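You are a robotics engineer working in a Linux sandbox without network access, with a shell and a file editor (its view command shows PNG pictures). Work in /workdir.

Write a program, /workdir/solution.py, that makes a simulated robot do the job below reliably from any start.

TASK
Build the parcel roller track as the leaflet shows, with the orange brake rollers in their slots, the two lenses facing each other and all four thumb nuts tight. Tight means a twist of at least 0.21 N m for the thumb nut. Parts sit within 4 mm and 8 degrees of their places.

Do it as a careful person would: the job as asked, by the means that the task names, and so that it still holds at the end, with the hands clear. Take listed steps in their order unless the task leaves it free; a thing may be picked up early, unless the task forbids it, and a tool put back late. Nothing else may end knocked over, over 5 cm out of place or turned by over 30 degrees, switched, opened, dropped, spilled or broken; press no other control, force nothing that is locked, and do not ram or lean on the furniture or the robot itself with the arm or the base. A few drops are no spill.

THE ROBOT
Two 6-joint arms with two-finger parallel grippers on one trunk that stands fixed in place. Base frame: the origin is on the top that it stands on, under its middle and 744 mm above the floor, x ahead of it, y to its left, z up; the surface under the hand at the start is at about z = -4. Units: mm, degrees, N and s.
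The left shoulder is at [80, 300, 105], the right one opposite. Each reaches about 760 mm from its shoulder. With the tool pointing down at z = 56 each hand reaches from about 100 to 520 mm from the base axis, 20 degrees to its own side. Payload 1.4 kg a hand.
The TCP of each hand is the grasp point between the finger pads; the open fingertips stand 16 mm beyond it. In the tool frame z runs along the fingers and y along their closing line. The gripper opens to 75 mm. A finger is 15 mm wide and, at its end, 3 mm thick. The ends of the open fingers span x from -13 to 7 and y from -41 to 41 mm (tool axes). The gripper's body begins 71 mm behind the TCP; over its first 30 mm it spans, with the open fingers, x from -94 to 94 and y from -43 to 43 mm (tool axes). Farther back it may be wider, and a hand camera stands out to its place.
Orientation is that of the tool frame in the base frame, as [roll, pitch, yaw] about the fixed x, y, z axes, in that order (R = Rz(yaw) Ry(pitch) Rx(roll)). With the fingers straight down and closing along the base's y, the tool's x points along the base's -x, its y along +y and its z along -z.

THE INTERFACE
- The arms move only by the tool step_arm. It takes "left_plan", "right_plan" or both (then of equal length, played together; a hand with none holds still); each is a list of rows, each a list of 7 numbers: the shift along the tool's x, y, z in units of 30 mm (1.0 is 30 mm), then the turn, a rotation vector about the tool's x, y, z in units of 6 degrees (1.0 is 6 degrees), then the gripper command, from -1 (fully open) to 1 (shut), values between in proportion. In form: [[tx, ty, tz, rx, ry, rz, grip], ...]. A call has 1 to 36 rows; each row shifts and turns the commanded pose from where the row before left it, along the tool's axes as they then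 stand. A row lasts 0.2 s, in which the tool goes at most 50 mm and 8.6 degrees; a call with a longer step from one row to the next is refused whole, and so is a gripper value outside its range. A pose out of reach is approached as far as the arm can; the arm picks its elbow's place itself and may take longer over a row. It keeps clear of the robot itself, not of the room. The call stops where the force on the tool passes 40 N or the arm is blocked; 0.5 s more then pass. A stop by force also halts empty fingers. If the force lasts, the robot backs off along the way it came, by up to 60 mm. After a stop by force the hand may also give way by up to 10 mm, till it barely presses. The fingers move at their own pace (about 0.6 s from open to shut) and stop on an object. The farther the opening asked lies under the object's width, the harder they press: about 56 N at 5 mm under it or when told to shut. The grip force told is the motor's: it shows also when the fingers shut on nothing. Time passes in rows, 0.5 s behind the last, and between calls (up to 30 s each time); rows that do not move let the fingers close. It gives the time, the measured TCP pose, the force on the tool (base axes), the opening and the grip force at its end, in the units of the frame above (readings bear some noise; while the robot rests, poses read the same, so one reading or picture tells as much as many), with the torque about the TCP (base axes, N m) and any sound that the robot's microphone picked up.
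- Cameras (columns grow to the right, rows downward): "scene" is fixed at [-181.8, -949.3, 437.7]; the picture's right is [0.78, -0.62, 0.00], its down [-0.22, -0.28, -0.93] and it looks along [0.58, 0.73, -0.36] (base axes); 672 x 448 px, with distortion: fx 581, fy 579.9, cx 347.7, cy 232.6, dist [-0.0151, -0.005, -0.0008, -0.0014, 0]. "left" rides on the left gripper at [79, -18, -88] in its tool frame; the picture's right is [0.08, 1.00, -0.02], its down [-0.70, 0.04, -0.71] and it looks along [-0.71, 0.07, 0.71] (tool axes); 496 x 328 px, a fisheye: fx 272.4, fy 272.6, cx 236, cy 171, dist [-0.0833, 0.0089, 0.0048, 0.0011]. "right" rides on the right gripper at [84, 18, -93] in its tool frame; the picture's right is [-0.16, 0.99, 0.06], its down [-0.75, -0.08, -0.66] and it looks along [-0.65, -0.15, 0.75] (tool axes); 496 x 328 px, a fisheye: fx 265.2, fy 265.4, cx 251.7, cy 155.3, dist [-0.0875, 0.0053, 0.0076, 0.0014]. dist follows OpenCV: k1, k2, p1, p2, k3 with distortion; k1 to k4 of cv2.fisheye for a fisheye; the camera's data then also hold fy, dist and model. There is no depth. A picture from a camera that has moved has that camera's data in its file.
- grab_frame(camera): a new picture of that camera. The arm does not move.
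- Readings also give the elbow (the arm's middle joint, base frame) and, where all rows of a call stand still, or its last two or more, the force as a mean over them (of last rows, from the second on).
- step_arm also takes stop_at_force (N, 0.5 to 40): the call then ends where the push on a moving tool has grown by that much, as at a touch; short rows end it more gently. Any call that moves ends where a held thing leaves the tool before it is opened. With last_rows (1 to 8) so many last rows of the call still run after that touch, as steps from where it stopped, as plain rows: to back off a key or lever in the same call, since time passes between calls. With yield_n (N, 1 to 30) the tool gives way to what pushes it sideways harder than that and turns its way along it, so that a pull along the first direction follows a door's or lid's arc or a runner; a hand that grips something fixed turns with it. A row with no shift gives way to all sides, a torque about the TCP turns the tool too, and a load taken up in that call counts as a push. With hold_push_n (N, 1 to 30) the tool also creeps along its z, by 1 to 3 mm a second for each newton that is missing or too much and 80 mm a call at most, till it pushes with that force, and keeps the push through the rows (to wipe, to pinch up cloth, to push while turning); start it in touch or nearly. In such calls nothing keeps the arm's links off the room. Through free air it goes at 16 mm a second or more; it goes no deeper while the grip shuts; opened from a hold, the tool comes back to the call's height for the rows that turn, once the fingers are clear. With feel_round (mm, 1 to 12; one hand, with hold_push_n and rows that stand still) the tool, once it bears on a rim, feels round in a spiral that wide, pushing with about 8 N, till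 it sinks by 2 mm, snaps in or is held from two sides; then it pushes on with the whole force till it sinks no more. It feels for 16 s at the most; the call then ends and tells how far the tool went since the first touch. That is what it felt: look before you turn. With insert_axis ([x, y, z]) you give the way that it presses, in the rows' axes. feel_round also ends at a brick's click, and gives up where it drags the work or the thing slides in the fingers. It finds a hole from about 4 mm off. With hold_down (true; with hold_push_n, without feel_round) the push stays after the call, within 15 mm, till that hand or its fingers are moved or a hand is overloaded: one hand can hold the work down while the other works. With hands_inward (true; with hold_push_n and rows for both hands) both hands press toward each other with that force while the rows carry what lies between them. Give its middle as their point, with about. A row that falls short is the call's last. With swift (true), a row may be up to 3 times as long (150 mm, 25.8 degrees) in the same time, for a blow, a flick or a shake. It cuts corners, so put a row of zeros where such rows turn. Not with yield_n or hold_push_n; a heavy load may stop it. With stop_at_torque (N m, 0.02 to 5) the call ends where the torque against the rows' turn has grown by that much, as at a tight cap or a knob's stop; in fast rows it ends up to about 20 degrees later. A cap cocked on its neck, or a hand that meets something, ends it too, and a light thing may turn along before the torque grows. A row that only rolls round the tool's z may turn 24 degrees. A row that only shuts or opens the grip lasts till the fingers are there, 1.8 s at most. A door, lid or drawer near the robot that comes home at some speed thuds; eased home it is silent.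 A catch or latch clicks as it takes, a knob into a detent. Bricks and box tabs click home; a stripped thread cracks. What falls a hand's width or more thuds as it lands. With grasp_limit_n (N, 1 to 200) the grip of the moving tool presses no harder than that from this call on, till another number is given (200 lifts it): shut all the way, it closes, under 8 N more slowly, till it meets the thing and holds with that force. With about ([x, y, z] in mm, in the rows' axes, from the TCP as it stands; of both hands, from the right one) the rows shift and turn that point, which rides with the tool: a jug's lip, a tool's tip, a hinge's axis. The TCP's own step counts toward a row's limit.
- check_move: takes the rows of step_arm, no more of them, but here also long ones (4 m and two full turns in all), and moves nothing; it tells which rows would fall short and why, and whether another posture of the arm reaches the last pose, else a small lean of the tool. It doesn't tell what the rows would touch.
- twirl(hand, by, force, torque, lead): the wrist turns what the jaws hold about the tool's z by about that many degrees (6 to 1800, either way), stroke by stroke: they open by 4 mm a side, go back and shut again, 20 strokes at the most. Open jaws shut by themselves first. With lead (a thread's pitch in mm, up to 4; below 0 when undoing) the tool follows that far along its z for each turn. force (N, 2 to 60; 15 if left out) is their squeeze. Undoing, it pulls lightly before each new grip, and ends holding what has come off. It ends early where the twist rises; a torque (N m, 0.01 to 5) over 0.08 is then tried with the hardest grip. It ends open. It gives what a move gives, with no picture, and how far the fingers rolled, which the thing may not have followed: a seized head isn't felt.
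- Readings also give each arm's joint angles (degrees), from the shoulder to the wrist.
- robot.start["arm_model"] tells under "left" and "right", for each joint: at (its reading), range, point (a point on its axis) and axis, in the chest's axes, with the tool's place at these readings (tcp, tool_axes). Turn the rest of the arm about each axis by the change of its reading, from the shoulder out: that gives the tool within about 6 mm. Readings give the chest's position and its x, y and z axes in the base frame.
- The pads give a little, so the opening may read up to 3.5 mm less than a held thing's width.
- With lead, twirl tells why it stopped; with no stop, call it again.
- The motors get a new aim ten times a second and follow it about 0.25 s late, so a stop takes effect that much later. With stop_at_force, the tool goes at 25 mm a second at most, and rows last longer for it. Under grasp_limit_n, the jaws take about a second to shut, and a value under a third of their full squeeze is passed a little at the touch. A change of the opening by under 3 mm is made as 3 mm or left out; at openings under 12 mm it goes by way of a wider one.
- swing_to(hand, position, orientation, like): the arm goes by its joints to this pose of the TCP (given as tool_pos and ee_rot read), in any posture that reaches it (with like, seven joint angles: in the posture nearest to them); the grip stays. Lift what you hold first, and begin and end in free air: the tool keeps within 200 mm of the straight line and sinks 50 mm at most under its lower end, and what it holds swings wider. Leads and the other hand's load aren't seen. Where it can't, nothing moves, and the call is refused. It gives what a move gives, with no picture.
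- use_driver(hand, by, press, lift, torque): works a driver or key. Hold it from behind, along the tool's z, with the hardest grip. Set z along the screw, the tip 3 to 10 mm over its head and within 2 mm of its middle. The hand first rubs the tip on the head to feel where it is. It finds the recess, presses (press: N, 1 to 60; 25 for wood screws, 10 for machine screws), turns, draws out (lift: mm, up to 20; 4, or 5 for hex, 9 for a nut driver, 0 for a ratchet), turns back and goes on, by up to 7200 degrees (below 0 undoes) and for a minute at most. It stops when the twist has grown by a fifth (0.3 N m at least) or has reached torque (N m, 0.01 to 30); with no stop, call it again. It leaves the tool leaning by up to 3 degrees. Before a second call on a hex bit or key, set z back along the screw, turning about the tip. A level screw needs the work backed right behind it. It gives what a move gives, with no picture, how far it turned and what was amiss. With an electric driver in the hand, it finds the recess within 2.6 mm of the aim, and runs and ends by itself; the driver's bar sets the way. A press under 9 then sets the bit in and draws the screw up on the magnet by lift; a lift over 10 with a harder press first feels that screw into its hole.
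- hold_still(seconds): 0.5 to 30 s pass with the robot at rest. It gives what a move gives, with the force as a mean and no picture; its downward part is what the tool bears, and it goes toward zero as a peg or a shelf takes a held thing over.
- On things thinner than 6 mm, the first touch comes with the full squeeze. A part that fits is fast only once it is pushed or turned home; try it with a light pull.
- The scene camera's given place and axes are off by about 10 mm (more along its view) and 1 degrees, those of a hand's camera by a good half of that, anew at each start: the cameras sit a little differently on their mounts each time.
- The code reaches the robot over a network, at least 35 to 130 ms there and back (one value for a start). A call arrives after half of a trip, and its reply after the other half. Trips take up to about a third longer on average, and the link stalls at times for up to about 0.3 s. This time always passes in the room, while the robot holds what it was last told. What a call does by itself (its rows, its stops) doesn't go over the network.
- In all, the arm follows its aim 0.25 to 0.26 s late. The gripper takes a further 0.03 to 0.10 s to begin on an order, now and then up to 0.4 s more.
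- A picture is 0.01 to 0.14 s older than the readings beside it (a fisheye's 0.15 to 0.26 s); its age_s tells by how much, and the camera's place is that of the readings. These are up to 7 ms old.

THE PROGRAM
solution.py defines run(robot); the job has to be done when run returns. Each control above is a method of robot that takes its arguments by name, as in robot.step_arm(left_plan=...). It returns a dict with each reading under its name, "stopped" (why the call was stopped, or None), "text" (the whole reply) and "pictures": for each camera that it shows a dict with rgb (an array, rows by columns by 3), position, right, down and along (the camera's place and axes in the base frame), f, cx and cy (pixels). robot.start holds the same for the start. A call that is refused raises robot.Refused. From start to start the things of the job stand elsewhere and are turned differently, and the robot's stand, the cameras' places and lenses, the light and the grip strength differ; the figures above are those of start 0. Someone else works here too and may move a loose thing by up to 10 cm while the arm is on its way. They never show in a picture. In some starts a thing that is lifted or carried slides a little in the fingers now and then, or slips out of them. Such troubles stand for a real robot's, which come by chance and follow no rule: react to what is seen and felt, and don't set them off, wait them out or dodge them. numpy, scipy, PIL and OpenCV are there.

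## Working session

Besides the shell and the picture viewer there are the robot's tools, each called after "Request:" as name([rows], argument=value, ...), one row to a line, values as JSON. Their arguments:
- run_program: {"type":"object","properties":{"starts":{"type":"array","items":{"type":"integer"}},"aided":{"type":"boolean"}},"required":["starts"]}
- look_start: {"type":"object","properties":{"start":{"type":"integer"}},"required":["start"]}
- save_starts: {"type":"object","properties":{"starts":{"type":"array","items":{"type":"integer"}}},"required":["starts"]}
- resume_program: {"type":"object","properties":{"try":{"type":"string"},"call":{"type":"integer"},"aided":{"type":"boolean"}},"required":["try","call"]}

Start 0 reads:
t: 0.0
left_tool_pos: [398.0, 293.5, 112.5]
left_ee_rot: [-179.3, -0.5, -179.7]
left_ft_force: [-0.1, 0.8, -0.6]
left_torque: [-0.03, -0.03, -0.01]
left_width: 75.0
left_grasp_force: 0.0
left_joint angles: [0.6, 25.1, 0.0, 76.8, 78.6, 89.3, 0.9]
left_elbow: [192.0, 299.1, 344.1]
right_tool_pos: [398.1, -293.8, 120.6]
right_ee_rot: [179.3, -1.2, -179.9]
right_ft_force: [-1.2, 0.2, -0.9]
right_torque: [0.06, 0.0, -0.01]
right_width: 75.0
right_grasp_force: 0.1
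right_joint angles: [0.6, 25.9, 0.0, 73.9, 81.4, 89.3, 0.5]
right_elbow: [195.2, -297.7, 342.0]
chest position: [-0.1, 0.0, 105.0]
chest axes: [[1.0, 0.0, 0.0], [0.0, 1.0, 0.0], [0.0, 0.0, 1.0]]
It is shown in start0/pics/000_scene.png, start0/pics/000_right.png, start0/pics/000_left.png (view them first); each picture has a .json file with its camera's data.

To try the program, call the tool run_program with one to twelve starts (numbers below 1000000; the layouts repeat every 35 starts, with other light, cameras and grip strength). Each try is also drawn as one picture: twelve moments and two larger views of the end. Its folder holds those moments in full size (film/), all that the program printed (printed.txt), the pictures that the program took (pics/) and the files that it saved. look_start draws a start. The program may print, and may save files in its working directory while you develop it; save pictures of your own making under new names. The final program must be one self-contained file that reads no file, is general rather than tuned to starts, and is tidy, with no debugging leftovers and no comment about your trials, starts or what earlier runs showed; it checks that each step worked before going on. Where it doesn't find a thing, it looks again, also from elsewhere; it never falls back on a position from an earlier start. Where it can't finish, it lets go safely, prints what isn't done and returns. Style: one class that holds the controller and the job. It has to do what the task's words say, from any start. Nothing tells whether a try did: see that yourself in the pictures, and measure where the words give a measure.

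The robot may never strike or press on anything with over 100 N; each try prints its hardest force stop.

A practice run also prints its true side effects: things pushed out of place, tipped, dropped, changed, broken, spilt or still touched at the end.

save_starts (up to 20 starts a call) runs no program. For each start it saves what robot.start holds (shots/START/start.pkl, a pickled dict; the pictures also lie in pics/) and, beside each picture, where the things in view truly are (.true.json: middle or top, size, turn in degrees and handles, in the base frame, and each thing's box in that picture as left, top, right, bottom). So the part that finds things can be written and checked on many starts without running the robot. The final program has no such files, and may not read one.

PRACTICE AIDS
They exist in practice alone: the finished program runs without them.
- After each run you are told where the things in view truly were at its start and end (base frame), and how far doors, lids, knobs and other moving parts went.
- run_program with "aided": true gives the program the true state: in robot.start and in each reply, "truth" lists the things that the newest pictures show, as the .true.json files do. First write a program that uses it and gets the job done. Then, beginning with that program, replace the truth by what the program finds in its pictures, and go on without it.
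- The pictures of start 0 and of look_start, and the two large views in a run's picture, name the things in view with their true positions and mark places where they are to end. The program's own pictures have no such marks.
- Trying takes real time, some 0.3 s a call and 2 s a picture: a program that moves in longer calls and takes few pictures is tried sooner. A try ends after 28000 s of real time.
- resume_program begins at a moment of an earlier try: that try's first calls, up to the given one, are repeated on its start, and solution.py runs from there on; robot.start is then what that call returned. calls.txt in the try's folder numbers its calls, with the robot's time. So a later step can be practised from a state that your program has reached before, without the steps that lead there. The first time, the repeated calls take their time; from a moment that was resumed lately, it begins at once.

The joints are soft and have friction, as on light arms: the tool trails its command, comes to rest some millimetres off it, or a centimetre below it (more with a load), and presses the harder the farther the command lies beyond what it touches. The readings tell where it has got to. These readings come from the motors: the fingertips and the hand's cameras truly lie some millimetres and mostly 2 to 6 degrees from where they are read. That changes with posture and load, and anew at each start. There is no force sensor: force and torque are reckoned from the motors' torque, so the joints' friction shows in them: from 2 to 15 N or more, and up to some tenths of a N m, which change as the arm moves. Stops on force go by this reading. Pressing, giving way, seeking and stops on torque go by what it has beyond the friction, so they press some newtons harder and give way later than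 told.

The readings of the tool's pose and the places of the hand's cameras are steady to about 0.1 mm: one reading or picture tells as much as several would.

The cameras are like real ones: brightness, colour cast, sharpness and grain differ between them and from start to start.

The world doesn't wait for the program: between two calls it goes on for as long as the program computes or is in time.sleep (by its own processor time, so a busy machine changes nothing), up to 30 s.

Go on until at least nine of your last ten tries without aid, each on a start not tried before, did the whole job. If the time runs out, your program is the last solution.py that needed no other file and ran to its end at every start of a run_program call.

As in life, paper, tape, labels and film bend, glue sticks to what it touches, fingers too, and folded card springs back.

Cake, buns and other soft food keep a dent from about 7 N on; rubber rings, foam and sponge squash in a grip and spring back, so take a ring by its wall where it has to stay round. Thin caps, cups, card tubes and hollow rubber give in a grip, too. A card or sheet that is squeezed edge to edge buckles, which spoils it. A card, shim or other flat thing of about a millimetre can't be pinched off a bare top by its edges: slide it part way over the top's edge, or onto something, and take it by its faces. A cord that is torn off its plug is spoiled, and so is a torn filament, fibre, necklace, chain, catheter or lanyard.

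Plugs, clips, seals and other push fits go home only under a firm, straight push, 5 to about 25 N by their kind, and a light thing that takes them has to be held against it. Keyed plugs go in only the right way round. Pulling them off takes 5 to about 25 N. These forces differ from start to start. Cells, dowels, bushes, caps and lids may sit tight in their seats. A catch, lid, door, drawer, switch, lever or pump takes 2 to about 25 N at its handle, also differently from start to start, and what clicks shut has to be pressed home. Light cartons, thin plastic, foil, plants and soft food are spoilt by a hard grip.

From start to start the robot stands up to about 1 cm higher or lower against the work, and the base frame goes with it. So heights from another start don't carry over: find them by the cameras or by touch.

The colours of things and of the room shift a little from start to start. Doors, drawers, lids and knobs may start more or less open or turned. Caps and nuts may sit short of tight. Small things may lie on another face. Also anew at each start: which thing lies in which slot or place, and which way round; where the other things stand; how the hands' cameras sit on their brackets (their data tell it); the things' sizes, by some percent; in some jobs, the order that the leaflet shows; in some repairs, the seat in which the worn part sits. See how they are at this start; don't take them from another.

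```bash
cd /workdir; ls -laR . | head -50; cat start0/pics/*.json; nproc; free -g; python3 -c "import cv2, numpy, scipy; print(cv2.__version__, numpy.__version__, scipy.__version__)"
```

```text
.:
total 16
drwxr-xr-x  4 agent agent 4096 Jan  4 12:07 .
drwxr-xr-x 22 root  root  4096 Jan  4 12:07 ..
drwxr-xr-x  2 agent agent 4096 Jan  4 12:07 pics
drwxr-xr-x  3 agent agent 4096 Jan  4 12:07 start0

./pics:
total 8
drwxr-xr-x 2 agent agent 4096 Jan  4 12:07 .
drwxr-xr-x 4 agent agent 4096 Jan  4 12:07 ..

./start0:
total 12
drwxr-xr-x 3 agent agent 4096 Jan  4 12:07 .
drwxr-xr-x 4 agent agent 4096 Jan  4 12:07 ..
drwxr-xr-x 2 agent agent 4096 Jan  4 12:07 pics

./start0/pics:
total 832
drwxr-xr-x 2 agent agent   4096 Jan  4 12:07 .
drwxr-xr-x 3 agent agent   4096 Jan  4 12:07 ..
-rw-r--r-- 1 agent agent    270 Jan  1  1970 000_left.json
-rw-r--r-- 1 agent agent 200254 Jan  1  1970 000_left.png
-rw-r--r-- 1 agent agent    273 Jan  1  1970 000_right.json
-rw-r--r-- 1 agent agent 201969 Jan  1  1970 000_right.png
-rw-r--r-- 1 agent agent    276 Jan  1  1970 000_scene.json
-rw-r--r-- 1 agent agent 425530 Jan  1  1970 000_scene.png
{"position": [320.3, 276.9, 201.1], "right": [-0.0873, 0.9961, 0.0126], "down": [0.7101, 0.0534, 0.702], "along": [0.6987, 0.0702, -0.7119], "f": 272.4, "cx": 236.0, "cy": 171.0, "fy": 272.6, "dist": [-0.0833, 0.0089, 0.0048, 0.0011], "model": "fisheye", "age_s": 0.163}{"position": [316.1, -277.5, 214.1], "right": [0.1565, 0.9864, -0.0504], "down": [0.7604, -0.0878, 0.6435], "along": [0.6303, -0.139, -0.7638], "f": 265.2, "cx": 251.7, "cy": 155.3, "fy": 265.4, "dist": [-0.0875, 0.0053, 0.0076, 0.0014], "model": "fisheye", "age_s": 0.182}{"position": [-181.8, -949.3, 437.7], "right": [0.781, -0.6245, 0.0], "down": [-0.2244, -0.2806, -0.9332], "along":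 [0.5828, 0.7289, -0.3592], "f": 581.0, "cx": 347.7, "cy": 232.6, "fy": 579.9, "dist": [-0.0151, -0.005, -0.0008, -0.0014, 0], "model": "radial", "age_s": 0.049}2
               total        used        free      shared  buff/cache   available
Mem:               3           0           3           0           0           3
Swap:              0           0           0
4.12.0 2.3.5 1.16.1
```

View /workdir/start0/pics/000_scene.png

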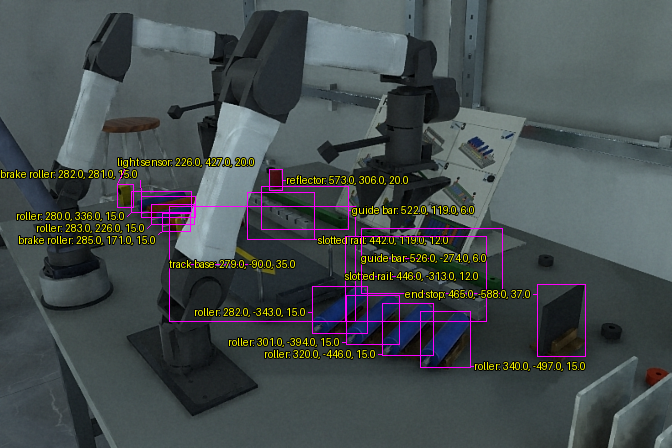

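View /workdir/start0/pics/000_right.png

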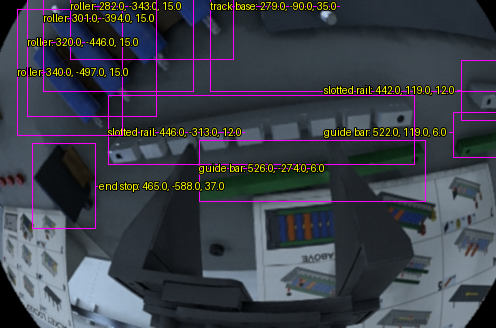

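View /workdir/start0/pics/000_left.png

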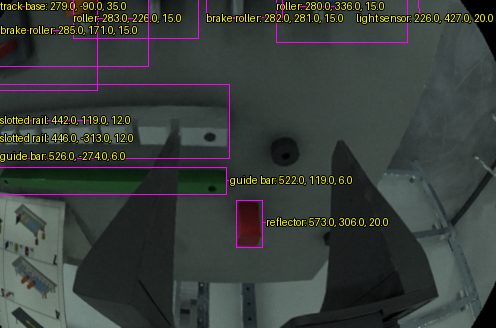

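Request:
save_starts(starts=[0,1,2,3,4,5,6,7,8,9,10,11,12,13,14,15,16,17,18,19])

```text
shots/0: start.pkl, pics/000_scene.true.json, pics/000_right.true.json, pics/000_left.true.json
shots/1: start.pkl, pics/000_scene.true.json, pics/000_right.true.json, pics/000_left.true.json
shots/2: start.pkl, pics/000_scene.true.json, pics/000_right.true.json, pics/000_left.true.json
shots/3: start.pkl, pics/000_scene.true.json, pics/000_right.true.json, pics/000_left.true.json
shots/4: start.pkl, pics/000_scene.true.json, pics/000_right.true.json, pics/000_left.true.json
shots/5: start.pkl, pics/000_scene.true.json, pics/000_right.true.json, pics/000_left.true.json
shots/6: start.pkl, pics/000_scene.true.json, pics/000_right.true.json, pics/000_left.true.json
shots/7: start.pkl, pics/000_scene.true.json, pics/000_right.true.json, pics/000_left.true.json
shots/8: start.pkl, pics/000_scene.true.json, pics/000_right.true.json, pics/000_left.true.json
shots/9: start.pkl, pics/000_scene.true.json, pics/000_right.true.json, pics/000_left.true.json
shots/10: start.pkl, pics/000_scene.true.json, pics/000_right.true.json, pics/000_left.true.json
shots/11: start.pkl, pics/000_scene.true.json, pics/000_right.true.json, pics/000_left.true.json
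shots/12: start.pkl, pics/000_scene.true.json, pics/000_right.true.json, pics/000_left.true.json
shots/13: start.pkl, pics/000_scene.true.json, pics/000_right.true.json, pics/000_left.true.json
shots/14: start.pkl, pics/000_scene.true.json, pics/000_right.true.json, pics/000_left.true.json
shots/15: start.pkl, pics/000_scene.true.json, pics/000_right.true.json, pics/000_left.true.json
shots/16: start.pkl, pics/000_scene.true.json, pics/000_right.true.json, pics/000_left.true.json
shots/17: start.pkl, pics/000_scene.true.json, pics/000_right.true.json, pics/000_left.true.json
shots/18: start.pkl, pics/000_scene.true.json, pics/000_right.true.json, pics/000_left.true.json
shots/19: start.pkl, pics/000_scene.true.json, pics/000_right.true.json, pics/000_left.true.json
```

Request:
look_start(start=1)

```text
t: 0.0
left_tool_pos: [397.7, 292.8, 109.2]
left_ee_rot: [-179.1, -0.6, -179.7]
left_ft_force: [-0.2, -0.4, 0.8]
left_torque: [0.02, -0.02, -0.02]
left_width: 75.0
left_grasp_force: 0.0
left_joint angles: [0.6, 25.1, 0.0, 77.6, 77.9, 89.1, 0.9]
left_elbow: [192.0, 297.9, 344.0]
right_tool_pos: [397.8, -293.5, 120.6]
right_ee_rot: [179.2, -1.3, 179.5]
right_ft_force: [0.2, 0.2, 0.6]
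right_torque: [0.0, 0.0, 0.01]
right_width: 75.0
right_grasp_force: 0.1
right_joint angles: [0.5, 25.9, 0.0, 73.9, 81.5, 89.1, 1.1]
right_elbow: [194.8, -299.0, 342.1]
chest position: [-0.0, -0.0, 105.0]
chest axes: [[1.0, 0.0, 0.0], [0.0, 1.0, 0.0], [0.0, 0.0, 1.0]]
pictures: runs/002_start1/pics/000_scene.png, runs/002_start1/pics/000_right.png, runs/002_start1/pics/000_left.png
```

```bash
cd /workdir; ls -R shots/0 runs; for f in shots/0/pics/*.true.json; do echo $f; python3 -c "
import json,sys
d=json.load(open('$f'))
if isinstance(d,list):
  for x in d: print(x)
else:
  for k,v in d.items():
    if isinstance(v,list):
      print(k)
      for x in v: print('  ',x)
    else: print(k,v)
"; done; python3 -c "
import pickle
d=pickle.load(open('shots/0/start.pkl','rb'))
for k,v in d.items():
  if k=='pictures':
    for c,p in v.items(): print(c,{a:(b if a!='rgb' else b.shape) for a,b in p.items()})
  else: print(k,v)
"; pip list 2>/dev/null; which gcc g++ cc
```

```text
runs:
002_start1

runs/002_start1:
pics

runs/002_start1/pics:
000_left.json
000_left.png
000_right.json
000_right.png
000_scene.json
000_scene.png

shots/0:
pics
start.pkl

shots/0/pics:
000_left.json
000_left.png
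000_left.true.json
000_right.json
000_right.png
000_right.true.json
000_scene.json
000_scene.png
000_scene.true.json
shots/0/pics/000_left.true.json
time_s 0.0
things
   {'name': 'track base', 'centre': [279.0, -90.0, 35.0], 'size': [379.0, 170.0, 77.0], 'yaw': -91.0, 'tilt': 0, 'foot_top_z': [-4.0, 73.0], 'box': [-41, -90, 97, 90]}
   {'name': 'slotted rail', 'centre': [442.0, 119.0, 12.0], 'size': [322.0, 17.0, 32.0], 'yaw': -92.0, 'tilt': 0, 'foot_top_z': [-4.0, 28.0], 'box': [-34, 84, 229, 158]}
   {'name': 'guide bar', 'centre': [522.0, 119.0, 6.0], 'size': [322.0, 17.0, 19.0], 'yaw': -89.0, 'tilt': 0, 'foot_top_z': [-4.0, 15.0], 'box': [-1, 167, 226, 194]}
   {'name': 'slotted rail', 'centre': [446.0, -313.0, 12.0], 'size': [322.0, 17.0, 32.0], 'yaw': -91.0, 'tilt': 0, 'foot_top_z': [-4.0, 28.0], 'box': [-48, 132, -43, 146]}
   {'name': 'guide bar', 'centre': [526.0, -274.0, 6.0], 'size': [322.0, 17.0, 19.0], 'yaw': -87.0, 'tilt': 0, 'foot_top_z': [-4.0, 15.0], 'box': [-49, 166, -15, 183]}
   {'name': 'roller', 'centre': [280.0, 336.0, 15.0], 'size': [27.0, 27.0, 144.0], 'yaw': -88.0, 'tilt': 90, 'foot_top_z': [1.0, 30.0], 'box': [276, -112, 407, 42]}
   {'name': 'roller', 'centre': [340.0, -497.0, 15.0], 'size': [27.0, 27.0, 144.0], 'yaw': -69.0, 'tilt': 90, 'foot_top_z': [1.0, 30.0]}
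   {'name': 'roller', 'centre': [283.0, 226.0, 15.0], 'size': [27.0, 27.0, 144.0], 'yaw': -88.0, 'tilt': 90, 'foot_top_z': [1.0, 30.0], 'box': [73, -112, 198, 38]}
   {'name': 'roller', 'centre': [282.0, -343.0, 15.0], 'size': [27.0, 27.0, 144.0], 'yaw': -69.0, 'tilt': 90, 'foot_top_z': [1.0, 30.0]}
   {'name': 'brake roller', 'centre': [285.0, 171.0, 15.0], 'size': [27.0, 27.0, 144.0], 'yaw': -88.0, 'tilt': 90, 'foot_top_z': [1.0, 30.0], 'box': [-3, -104, 148, 66]}
   {'name': 'roller', 'centre': [320.0, -446.0, 15.0], 'size': [27.0, 27.0, 144.0], 'yaw': -69.0, 'tilt': 90, 'foot_top_z': [1.0, 30.0]}
   {'name': 'brake roller', 'centre': [282.0, 281.0, 15.0], 'size': [27.0, 27.0, 144.0], 'yaw': -88.0, 'tilt': 90, 'foot_top_z': [1.0, 30.0], 'box': [206, -113, 282, 17]}
   {'name': 'roller', 'centre': [301.0, -394.0, 15.0], 'size': [27.0, 27.0, 144.0], 'yaw': -69.0, 'tilt': 90, 'foot_top_z': [1.0, 30.0]}
   {'name': 'end stop', 'centre': [465.0, -588.0, 37.0], 'size': [8.0, 95.0, 71.0], 'yaw': 94.0, 'tilt': 0, 'foot_top_z': [2.0, 73.0]}
   {'name': 'light sensor', 'centre': [226.0, 427.0, 20.0], 'size': [23.0, 23.0, 47.0], 'yaw': 97.0, 'tilt': 0, 'foot_top_z': [-4.0, 44.0], 'box': [410, -76, 429, -65]}
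   {'name': 'reflector', 'centre': [573.0, 306.0, 20.0], 'size': [23.0, 23.0, 47.0], 'yaw': 84.0, 'tilt': 0, 'foot_top_z': [-4.0, 44.0], 'box': [236, 200, 262, 247]}
shots/0/pics/000_right.true.json
time_s 0.0
things
   {'name': 'track base', 'centre': [279.0, -90.0, 35.0], 'size': [379.0, 170.0, 77.0], 'yaw': -91.0, 'tilt': 0, 'foot_top_z': [-4.0, 73.0], 'box': [210, -120, 522, 91]}
   {'name': 'slotted rail', 'centre': [442.0, 119.0, 12.0], 'size': [322.0, 17.0, 32.0], 'yaw': -92.0, 'tilt': 0, 'foot_top_z': [-4.0, 28.0], 'box': [461, 60, 526, 120]}
   {'name': 'guide bar', 'centre': [522.0, 119.0, 6.0], 'size': [322.0, 17.0, 19.0], 'yaw': -89.0, 'tilt': 0, 'foot_top_z': [-4.0, 15.0], 'box': [453, 112, 527, 157]}
   {'name': 'slotted rail', 'centre': [446.0, -313.0, 12.0], 'size': [322.0, 17.0, 32.0], 'yaw': -91.0, 'tilt': 0, 'foot_top_z': [-4.0, 28.0], 'box': [108, 95, 414, 164]}
   {'name': 'guide bar', 'centre': [526.0, -274.0, 6.0], 'size': [322.0, 17.0, 19.0], 'yaw': -87.0, 'tilt': 0, 'foot_top_z': [-4.0, 15.0], 'box': [199, 140, 425, 201]}
   {'name': 'roller', 'centre': [280.0, 336.0, 15.0], 'size': [27.0, 27.0, 144.0], 'yaw': -88.0, 'tilt': 90, 'foot_top_z': [1.0, 30.0]}
   {'name': 'roller', 'centre': [340.0, -497.0, 15.0], 'size': [27.0, 27.0, 144.0], 'yaw': -69.0, 'tilt': 90, 'foot_top_z': [1.0, 30.0], 'box': [17, 9, 122, 135]}
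   {'name': 'roller', 'centre': [283.0, 226.0, 15.0], 'size': [27.0, 27.0, 144.0], 'yaw': -88.0, 'tilt': 90, 'foot_top_z': [1.0, 30.0]}
   {'name': 'roller', 'centre': [282.0, -343.0, 15.0], 'size': [27.0, 27.0, 144.0], 'yaw': -69.0, 'tilt': 90, 'foot_top_z': [1.0, 30.0], 'box': [70, -100, 233, 59]}
   {'name': 'brake roller', 'centre': [285.0, 171.0, 15.0], 'size': [27.0, 27.0, 144.0], 'yaw': -88.0, 'tilt': 90, 'foot_top_z': [1.0, 30.0]}
   {'name': 'roller', 'centre': [320.0, -446.0, 15.0], 'size': [27.0, 27.0, 144.0], 'yaw': -69.0, 'tilt': 90, 'foot_top_z': [1.0, 30.0], 'box': [27, -29, 156, 116]}
   {'name': 'brake roller', 'centre': [282.0, 281.0, 15.0], 'size': [27.0, 27.0, 144.0], 'yaw': -88.0, 'tilt': 90, 'foot_top_z': [1.0, 30.0]}
   {'name': 'roller', 'centre': [301.0, -394.0, 15.0], 'size': [27.0, 27.0, 144.0], 'yaw': -69.0, 'tilt': 90, 'foot_top_z': [1.0, 30.0], 'box': [43, -66, 193, 91]}
   {'name': 'end stop', 'centre': [465.0, -588.0, 37.0], 'size': [8.0, 95.0, 71.0], 'yaw': 94.0, 'tilt': 0, 'foot_top_z': [2.0, 73.0], 'box': [32, 143, 95, 228]}
   {'name': 'light sensor', 'centre': [226.0, 427.0, 20.0], 'size': [23.0, 23.0, 47.0], 'yaw': 97.0, 'tilt': 0, 'foot_top_z': [-4.0, 44.0]}
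   {'name': 'reflector', 'centre': [573.0, 306.0, 20.0], 'size': [23.0, 23.0, 47.0], 'yaw': 84.0, 'tilt': 0, 'foot_top_z': [-4.0, 44.0]}
shots/0/pics/000_scene.true.json
time_s 0.0
things
   {'name': 'track base', 'centre': [279.0, -90.0, 35.0], 'size': [379.0, 170.0, 77.0], 'yaw': -91.0, 'tilt': 0, 'foot_top_z': [-4.0, 73.0], 'box': [169, 206, 355, 321]}
   {'name': 'slotted rail', 'centre': [442.0, 119.0, 12.0], 'size': [322.0, 17.0, 32.0], 'yaw': -92.0, 'tilt': 0, 'foot_top_z': [-4.0, 28.0], 'box': [247, 192, 314, 239]}
   {'name': 'guide bar', 'centre': [522.0, 119.0, 6.0], 'size': [322.0, 17.0, 19.0], 'yaw': -89.0, 'tilt': 0, 'foot_top_z': [-4.0, 15.0], 'box': [261, 186, 348, 229]}
   {'name': 'slotted rail', 'centre': [446.0, -313.0, 12.0], 'size': [322.0, 17.0, 32.0], 'yaw': -91.0, 'tilt': 0, 'foot_top_z': [-4.0, 28.0], 'box': [345, 236, 486, 321]}
   {'name': 'guide bar', 'centre': [526.0, -274.0, 6.0], 'size': [322.0, 17.0, 19.0], 'yaw': -87.0, 'tilt': 0, 'foot_top_z': [-4.0, 15.0], 'box': [361, 228, 502, 293]}
   {'name': 'roller', 'centre': [280.0, 336.0, 15.0], 'size': [27.0, 27.0, 144.0], 'yaw': -88.0, 'tilt': 90, 'foot_top_z': [1.0, 30.0], 'box': [131, 191, 191, 212]}
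   {'name': 'roller', 'centre': [340.0, -497.0, 15.0], 'size': [27.0, 27.0, 144.0], 'yaw': -69.0, 'tilt': 90, 'foot_top_z': [1.0, 30.0], 'box': [420, 311, 470, 367]}
   {'name': 'roller', 'centre': [283.0, 226.0, 15.0], 'size': [27.0, 27.0, 144.0], 'yaw': -88.0, 'tilt': 90, 'foot_top_z': [1.0, 30.0], 'box': [151, 204, 194, 224]}
   {'name': 'roller', 'centre': [282.0, -343.0, 15.0], 'size': [27.0, 27.0, 144.0], 'yaw': -69.0, 'tilt': 90, 'foot_top_z': [1.0, 30.0], 'box': [312, 286, 367, 333]}
   {'name': 'brake roller', 'centre': [285.0, 171.0, 15.0], 'size': [27.0, 27.0, 144.0], 'yaw': -88.0, 'tilt': 90, 'foot_top_z': [1.0, 30.0], 'box': [162, 213, 190, 231]}
   {'name': 'roller', 'centre': [320.0, -446.0, 15.0], 'size': [27.0, 27.0, 144.0], 'yaw': -69.0, 'tilt': 90, 'foot_top_z': [1.0, 30.0], 'box': [382, 303, 433, 355]}
   {'name': 'brake roller', 'centre': [282.0, 281.0, 15.0], 'size': [27.0, 27.0, 144.0], 'yaw': -88.0, 'tilt': 90, 'foot_top_z': [1.0, 30.0], 'box': [141, 196, 195, 217]}
   {'name': 'roller', 'centre': [301.0, -394.0, 15.0], 'size': [27.0, 27.0, 144.0], 'yaw': -69.0, 'tilt': 90, 'foot_top_z': [1.0, 30.0], 'box': [346, 295, 399, 344]}
   {'name': 'end stop', 'centre': [465.0, -588.0, 37.0], 'size': [8.0, 95.0, 71.0], 'yaw': 94.0, 'tilt': 0, 'foot_top_z': [2.0, 73.0], 'box': [537, 284, 585, 356]}
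   {'name': 'light sensor', 'centre': [226.0, 427.0, 20.0], 'size': [23.0, 23.0, 47.0], 'yaw': 97.0, 'tilt': 0, 'foot_top_z': [-4.0, 44.0], 'box': [117, 184, 133, 207]}
   {'name': 'reflector', 'centre': [573.0, 306.0, 20.0], 'size': [23.0, 23.0, 47.0], 'yaw': 84.0, 'tilt': 0, 'foot_top_z': [-4.0, 44.0], 'box': [269, 169, 282, 190]}
stopped None
text t: 0.0
left_tool_pos: [398.0, 293.5, 112.5]
left_ee_rot: [-179.3, -0.5, -179.7]
left_ft_force: [-0.1, 0.8, -0.6]
left_torque: [-0.03, -0.03, -0.01]
left_width: 75.0
left_grasp_force: 0.0
left_joint angles: [0.6, 25.1, 0.0, 76.8, 78.6, 89.3, 0.9]
left_elbow: [192.0, 299.1, 344.1]
right_tool_pos: [398.1, -293.8, 120.6]
right_ee_rot: [179.3, -1.2, -179.9]
right_ft_force: [-1.2, 0.2, -0.9]
right_torque: [0.06, 0.0, -0.01]
right_width: 75.0
right_grasp_force: 0.1
right_joint angles: [0.6, 25.9, 0.0, 73.9, 81.4, 89.3, 0.5]
right_elbow: [195.2, -297.7, 342.0]
chest position: [-0.1, 0.0, 105.0]
chest axes: [[1.0, 0.0, 0.0], [0.0, 1.0, 0.0], [0.0, 0.0, 1.0]]
t 0.0
left_tool_pos [398.0, 293.5, 112.5]
left_ee_rot [-179.3, -0.5, -179.7]
left_ft_force [-0.1, 0.8, -0.6]
left_torque [-0.03, -0.03, -0.01]
left_width 75.0
left_grasp_force 0.0
left_joint angles [0.6, 25.1, 0.0, 76.8, 78.6, 89.3, 0.9]
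left_elbow [192.0, 299.1, 344.1]
right_tool_pos [398.1, -293.8, 120.6]
right_ee_rot [179.3, -1.2, -179.9]
right_ft_force [-1.2, 0.2, -0.9]
right_torque [0.06, 0.0, -0.01]
right_width 75.0
right_grasp_force 0.1
right_joint angles [0.6, 25.9, 0.0, 73.9, 81.4, 89.3, 0.5]
right_elbow [195.2, -297.7, 342.0]
chest position [-0.1, 0.0, 105.0]
chest axes [[1.0, 0.0, 0.0], [0.0, 1.0, 0.0], [0.0, 0.0, 1.0]]
scene {'position': array([-181.8, -949.3,  437.7]), 'right': array([ 0.781 , -0.6245,  0.    ]), 'down': array([-0.2244, -0.2806, -0.9332]), 'along': array([ 0.5828,  0.7289, -0.3592]), 'f': 581.0, 'cx': 347.7, 'cy': 232.6, 'fy': 579.9, 'dist': array([-0.0151, -0.005 , -0.0008, -0.0014,  0.    ]), 'model': 'radial', 'age_s': 0.049, 'rgb': (448, 672, 3)}
right {'position': array([ 316.1, -277.5,  214.1]), 'right': array([ 0.1565,  0.9864, -0.0504]), 'down': array([ 0.7604, -0.0878,  0.6435]), 'along': array([ 0.6303, -0.139 , -0.7638]), 'f': 265.2, 'cx': 251.7, 'cy': 155.3, 'fy': 265.4, 'dist': array([-0.0875,  0.0053,  0.0076,  0.0014]), 'model': 'fisheye', 'age_s': 0.182, 'rgb': (328, 496, 3)}
left {'position': array([320.3, 276.9, 201.1]), 'right': array([-0.0873,  0.9961,  0.0126]), 'down': array([0.7101, 0.0534, 0.702 ]), 'along': array([ 0.6987,  0.0702, -0.7119]), 'f': 272.4, 'cx': 236.0, 'cy': 171.0, 'fy': 272.6, 'dist': array([-0.0833,  0.0089,  0.0048,  0.0011]), 'model': 'fisheye', 'age_s': 0.163, 'rgb': (328, 496, 3)}
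arm_model {'left': {'at': [0.62, 25.11, 0.0, 76.8, 78.6, 89.29, 0.92], 'range': [[-148.0, 173.0], [-88.0, 118.0], [0.0, 0.0], [2.0, 175.0], [-88.0, 88.0], [2.0, 178.0], [-118.0, 118.0]], 'point': [[60.0, 300.0, -40.9], [80.0, 299.8, 0.0], [80.0, 299.8, 0.0], [192.0, 298.5, 239.1], [444.1, 295.8, 247.3], [483.0, 295.4, 172.9], [443.1, 295.4, 138.0]], 'axis': [[0.0, 0.0, -1.0], [0.0108, 0.9999, 0.0], [0.0, 0.0, 0.0], [0.0108, 0.9999, 0.0], [0.0108, 0.9999, 0.0], [0.9999, -0.0108, -0.0088], [0.0089, 0.0122, 0.9999]], 'slides': [False, False, False, False, False, False, False], 'tcp': [398.0, 293.6, 7.4], 'tool_axes': [[-0.9999, -0.0052, 0.009], [-0.0054, 0.9999, -0.0122], [-0.0089, -0.0122, -0.9999]]}, 'right': {'at': [0.63, 25.92, 0.0, 73.85, 81.44, 89.28, 0.54], 'range': [[-148.0, 173.0], [-88.0, 118.0], [0.0, 0.0], [2.0, 175.0], [-88.0, 88.0], [2.0, 178.0], [-118.0, 118.0]], 'point': [[60.0, -300.0, -40.9], [80.0, -299.8, 0.0], [80.0, -299.8, 0.0], [195.4, -298.5, 237.5], [447.0, -295.7, 255.0], [484.9, -295.3, 180.2], [444.7, -295.3, 145.7]], 'axis': [[0.0, 0.0, 1.0], [-0.0111, 0.9999, 0.0], [0.0, 0.0, 0.0], [-0.0111, 0.9999, 0.0], [-0.0111, 0.9999, 0.0], [-0.9997, -0.0111, 0.0212], [-0.0213, 0.0124, -0.9997]], 'slides': [False, False, False, False, False, False, False], 'tcp': [397.9, -293.8, 15.7], 'tool_axes': [[-0.9998, -0.0017, 0.0213], [-0.0014, 0.9999, 0.0124], [-0.0213, 0.0124, -0.9997]]}}which: no gcc in (/usr/local/sbin:/usr/local/bin:/usr/sbin:/usr/bin:/sbin:/bin)
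which: no g++ in (/usr/local/sbin:/usr/local/bin:/usr/sbin:/usr/bin:/sbin:/bin)
which: no cc in (/usr/local/sbin:/usr/local/bin:/usr/sbin:/usr/bin:/sbin:/bin)
```

View /workdir/runs/002_start1/pics/000_scene.png

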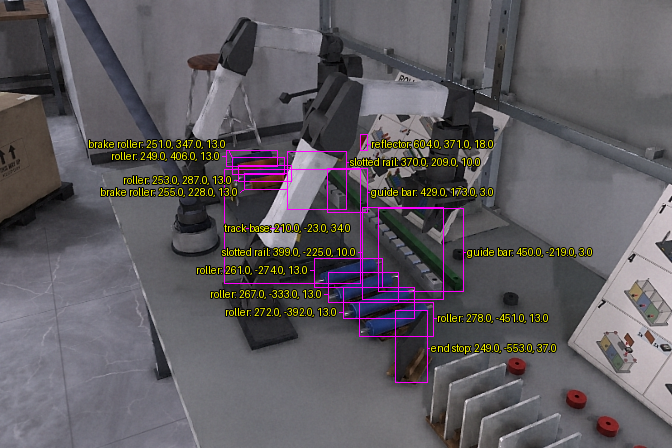

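```bash
cd /workdir; mkdir -p tmp tools; cat > tools/mont.py <<'E'
import sys,cv2,numpy as np
# usage: mont.py out cols scale files...
out,cols,sc=sys.argv[1],int(sys.argv[2]),float(sys.argv[3])
ims=[]
for f in sys.argv[4:]:
    im=cv2.imread(f)
    g=np.percentile(im,99.5)
    im=(np.clip(im/g,0,1)**0.75*255).astype(np.uint8)
    im=cv2.resize(im,None,fx=sc,fy=sc,interpolation=cv2.INTER_CUBIC)
    cv2.putText(im,f[-34:],(3,12),0,0.4,(0,255,255),1)
    ims.append(im)
h=max(i.shape[0] for i in ims);w=max(i.shape[1] for i in ims)
rows=(len(ims)+cols-1)//cols
M=np.zeros((rows*h,cols*w,3),np.uint8)
for k,i in enumerate(ims): M[k//cols*h:k//cols*h+i.shape[0],k%cols*w:k%cols*w+i.shape[1]]=i
cv2.imwrite(out,M)
E
python3 tools/mont.py tmp/a.png 3 1 shots/{0,1,2,3,4,5,6,7,8}/pics/000_scene.png; python3 tools/mont.py tmp/b.png 2 2 shots/{0,1}/pics/000_{right,left}.png
```

```text
(no output)
```

View /workdir/tmp/a.png

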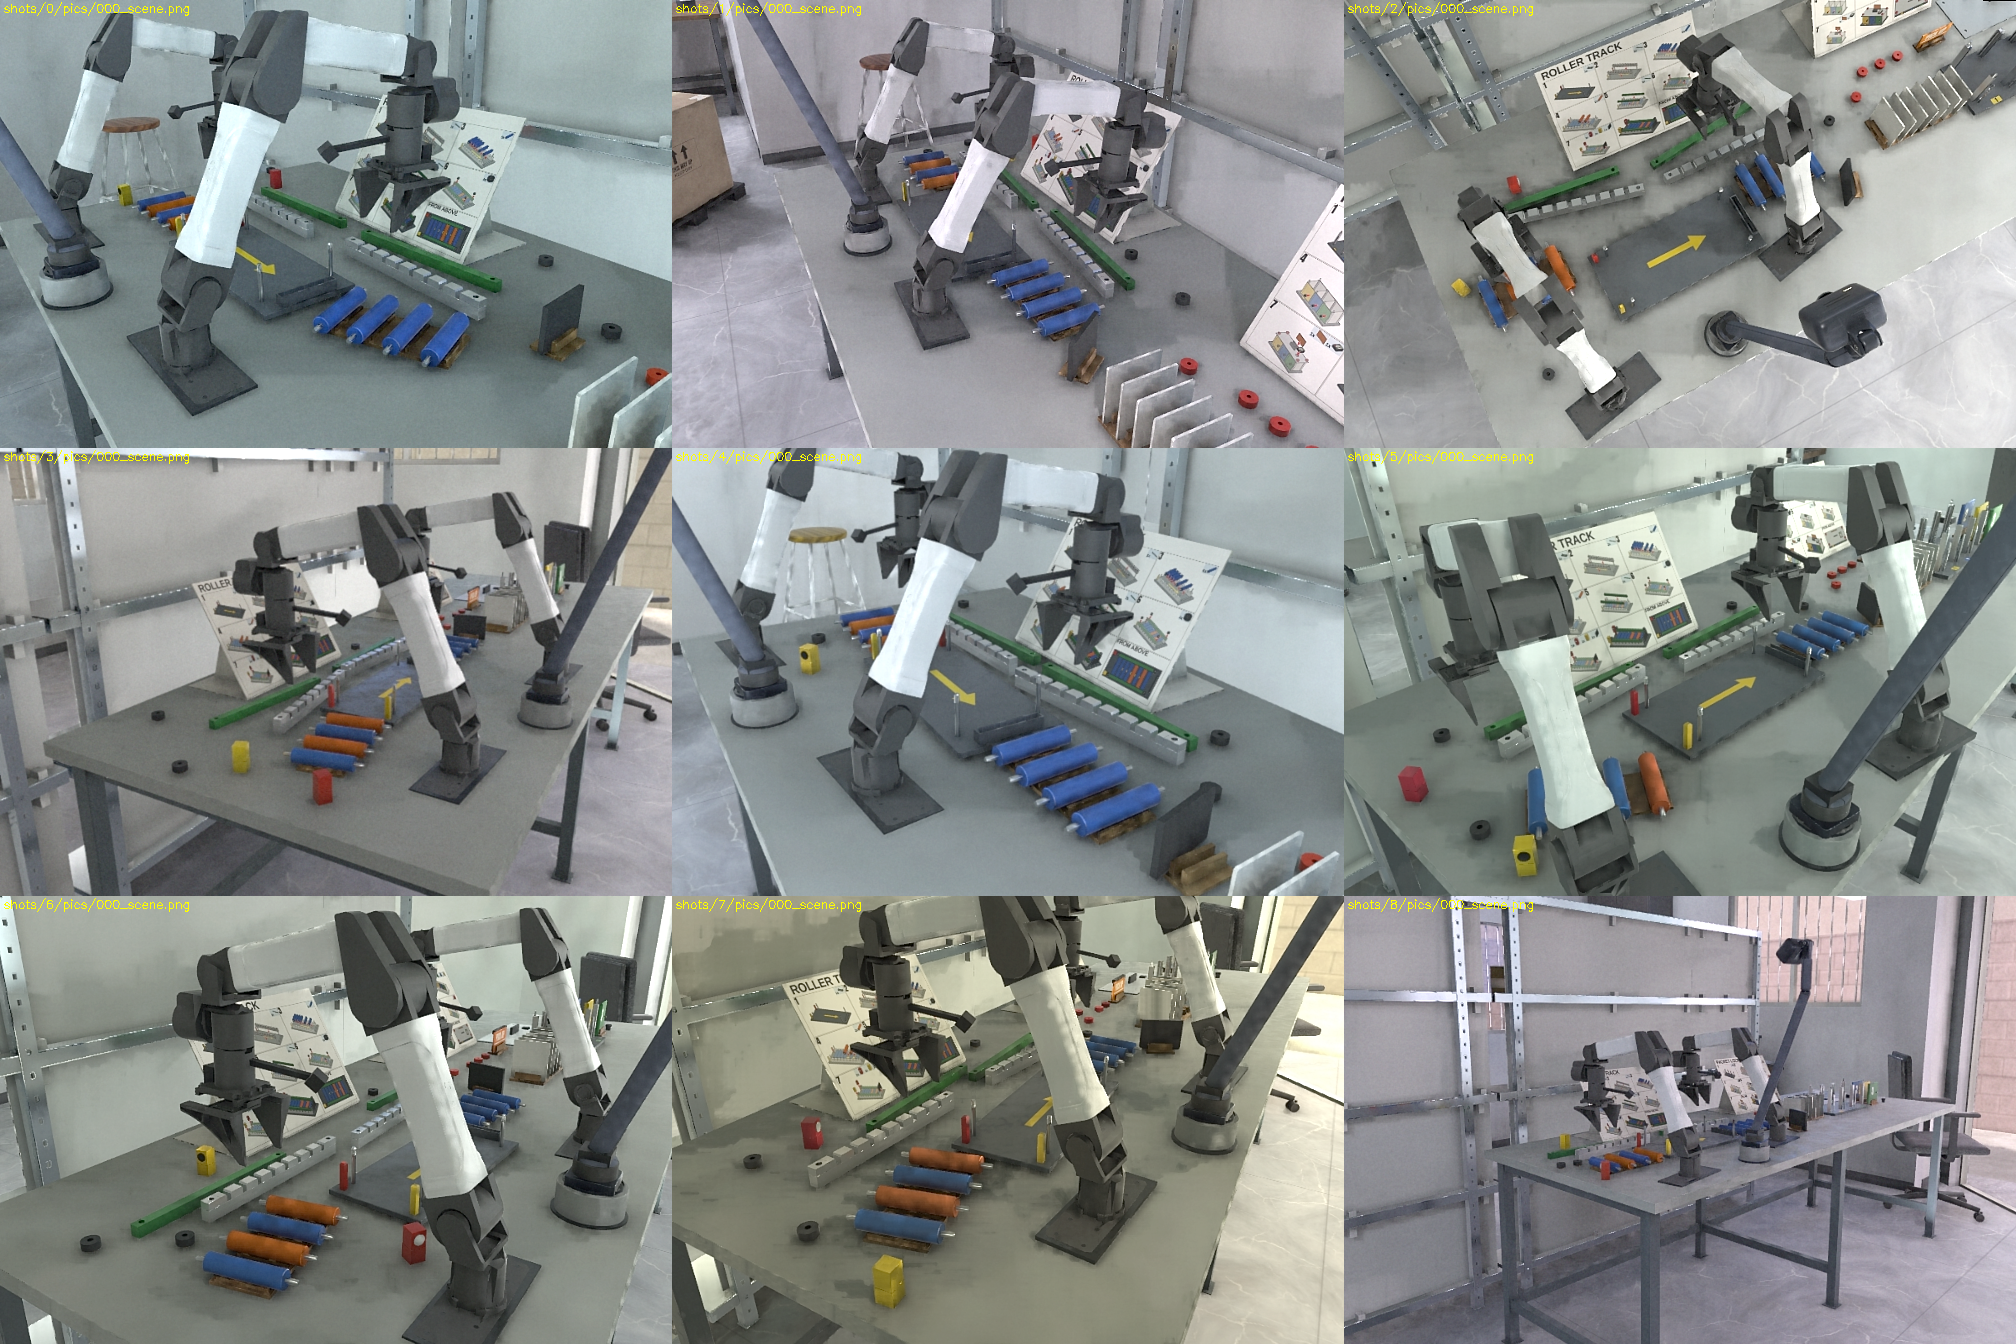

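View /workdir/tmp/b.png

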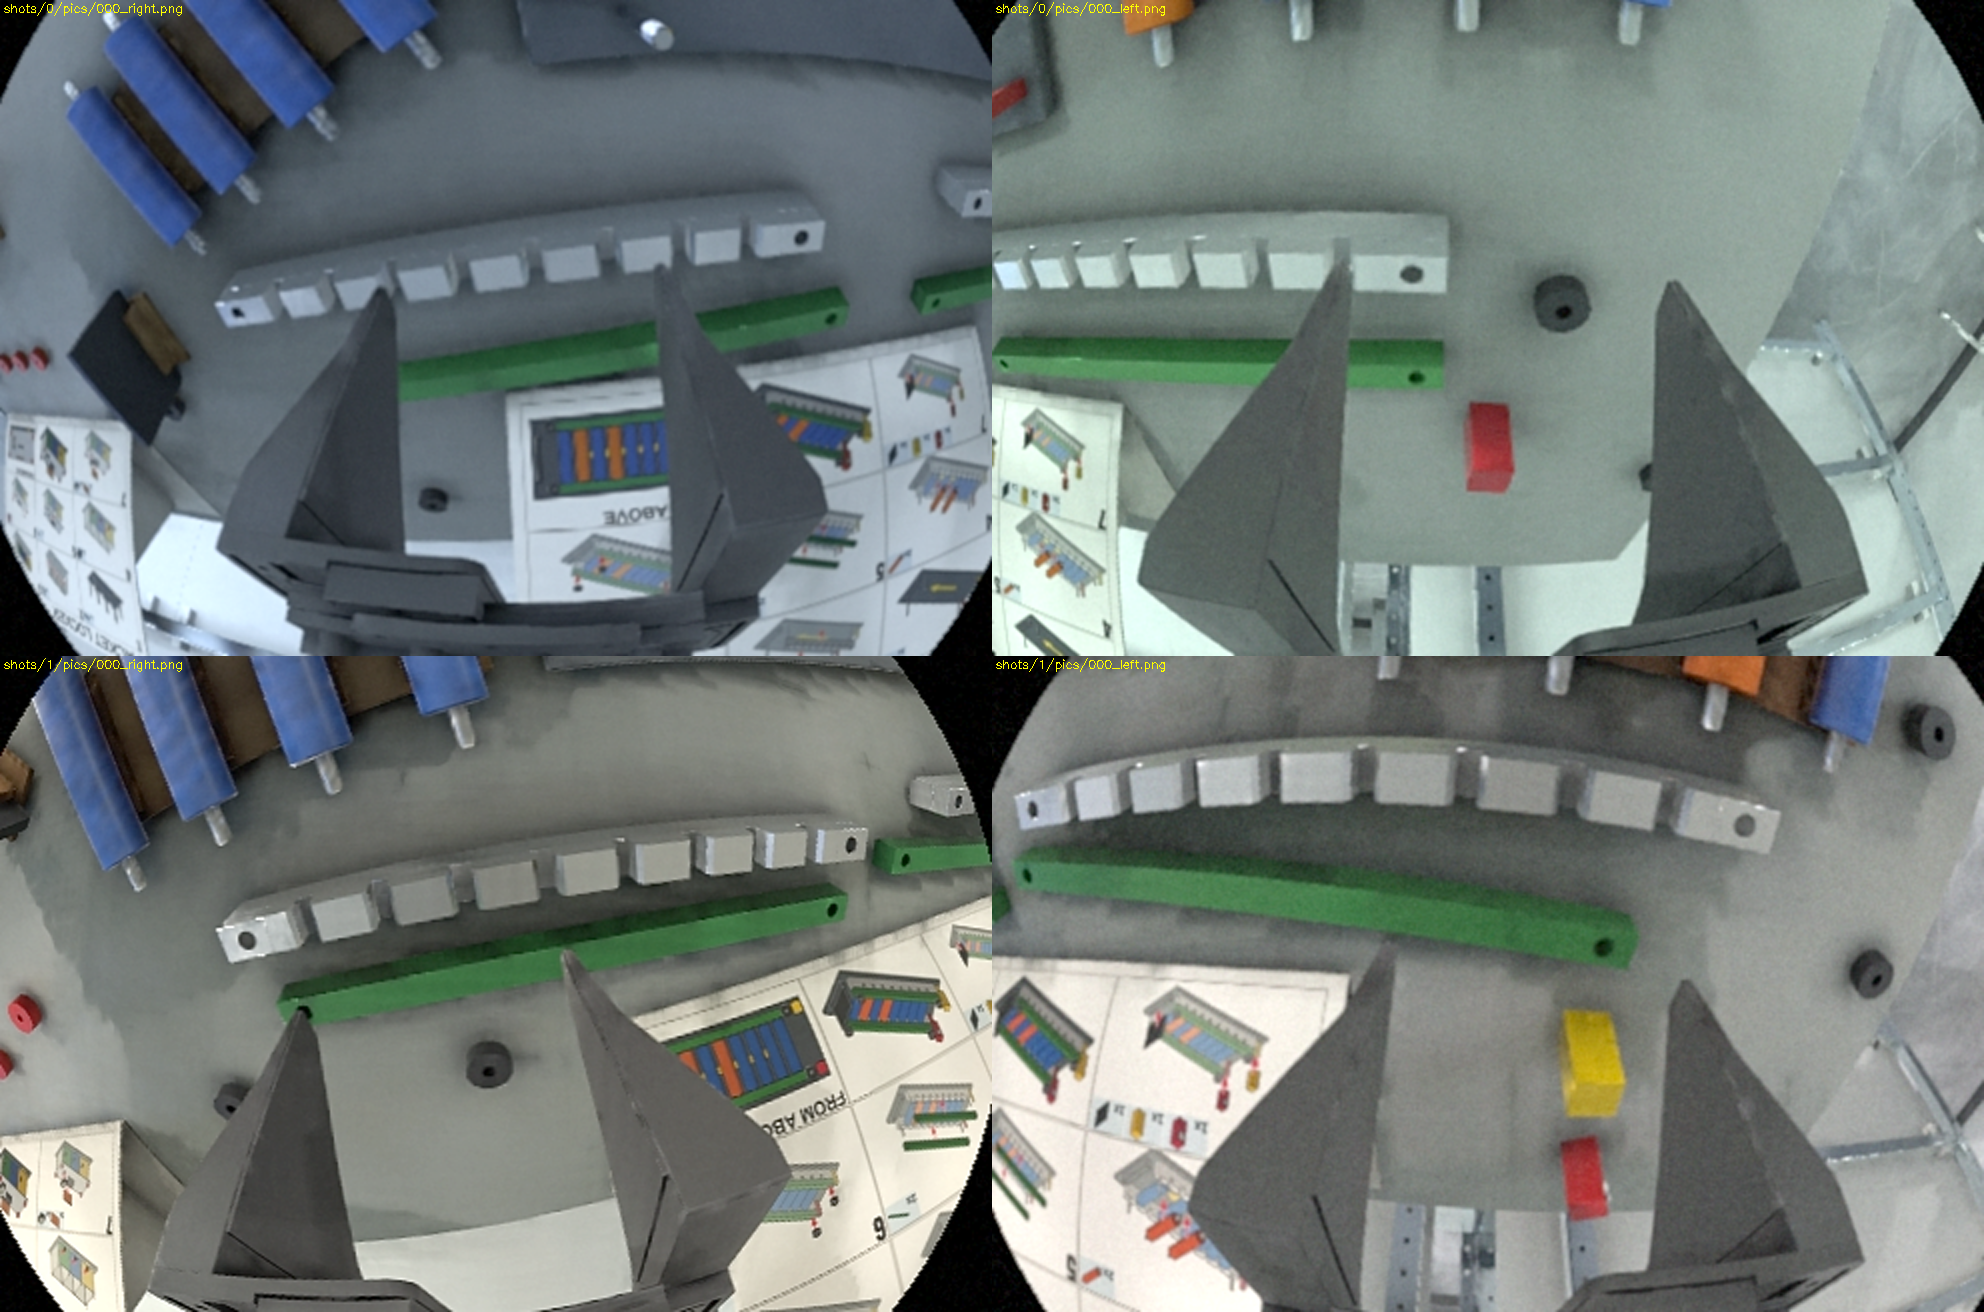

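Request:
save_starts(starts=[20,21,22,23,24,25,26,27,28,29,30,31,32,33,34,35,36,37,70,71])

```text
shots/20: start.pkl, pics/000_scene.true.json, pics/000_right.true.json, pics/000_left.true.json
shots/21: start.pkl, pics/000_scene.true.json, pics/000_right.true.json, pics/000_left.true.json
shots/22: start.pkl, pics/000_scene.true.json, pics/000_right.true.json, pics/000_left.true.json
shots/23: start.pkl, pics/000_scene.true.json, pics/000_right.true.json, pics/000_left.true.json
shots/24: start.pkl, pics/000_scene.true.json, pics/000_right.true.json, pics/000_left.true.json
shots/25: start.pkl, pics/000_scene.true.json, pics/000_right.true.json, pics/000_left.true.json
shots/26: start.pkl, pics/000_scene.true.json, pics/000_right.true.json, pics/000_left.true.json
shots/27: start.pkl, pics/000_scene.true.json, pics/000_right.true.json, pics/000_left.true.json
shots/28: start.pkl, pics/000_scene.true.json, pics/000_right.true.json, pics/000_left.true.json
shots/29: start.pkl, pics/000_scene.true.json, pics/000_right.true.json, pics/000_left.true.json
shots/30: start.pkl, pics/000_scene.true.json, pics/000_right.true.json, pics/000_left.true.json
shots/31: start.pkl, pics/000_scene.true.json, pics/000_right.true.json, pics/000_left.true.json
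shots/32: start.pkl, pics/000_scene.true.json, pics/000_right.true.json, pics/000_left.true.json
shots/33: start.pkl, pics/000_scene.true.json, pics/000_right.true.json, pics/000_left.true.json
shots/34: start.pkl, pics/000_scene.true.json, pics/000_right.true.json, pics/000_left.true.json
shots/35: start.pkl, pics/000_scene.true.json, pics/000_right.true.json, pics/000_left.true.json
shots/36: start.pkl, pics/000_scene.true.json, pics/000_right.true.json, pics/000_left.true.json
shots/37: start.pkl, pics/000_scene.true.json, pics/000_right.true.json, pics/000_left.true.json
shots/70: start.pkl, pics/000_scene.true.json, pics/000_right.true.json, pics/000_left.true.json
shots/71: start.pkl, pics/000_scene.true.json, pics/000_right.true.json, pics/000_left.true.json
```

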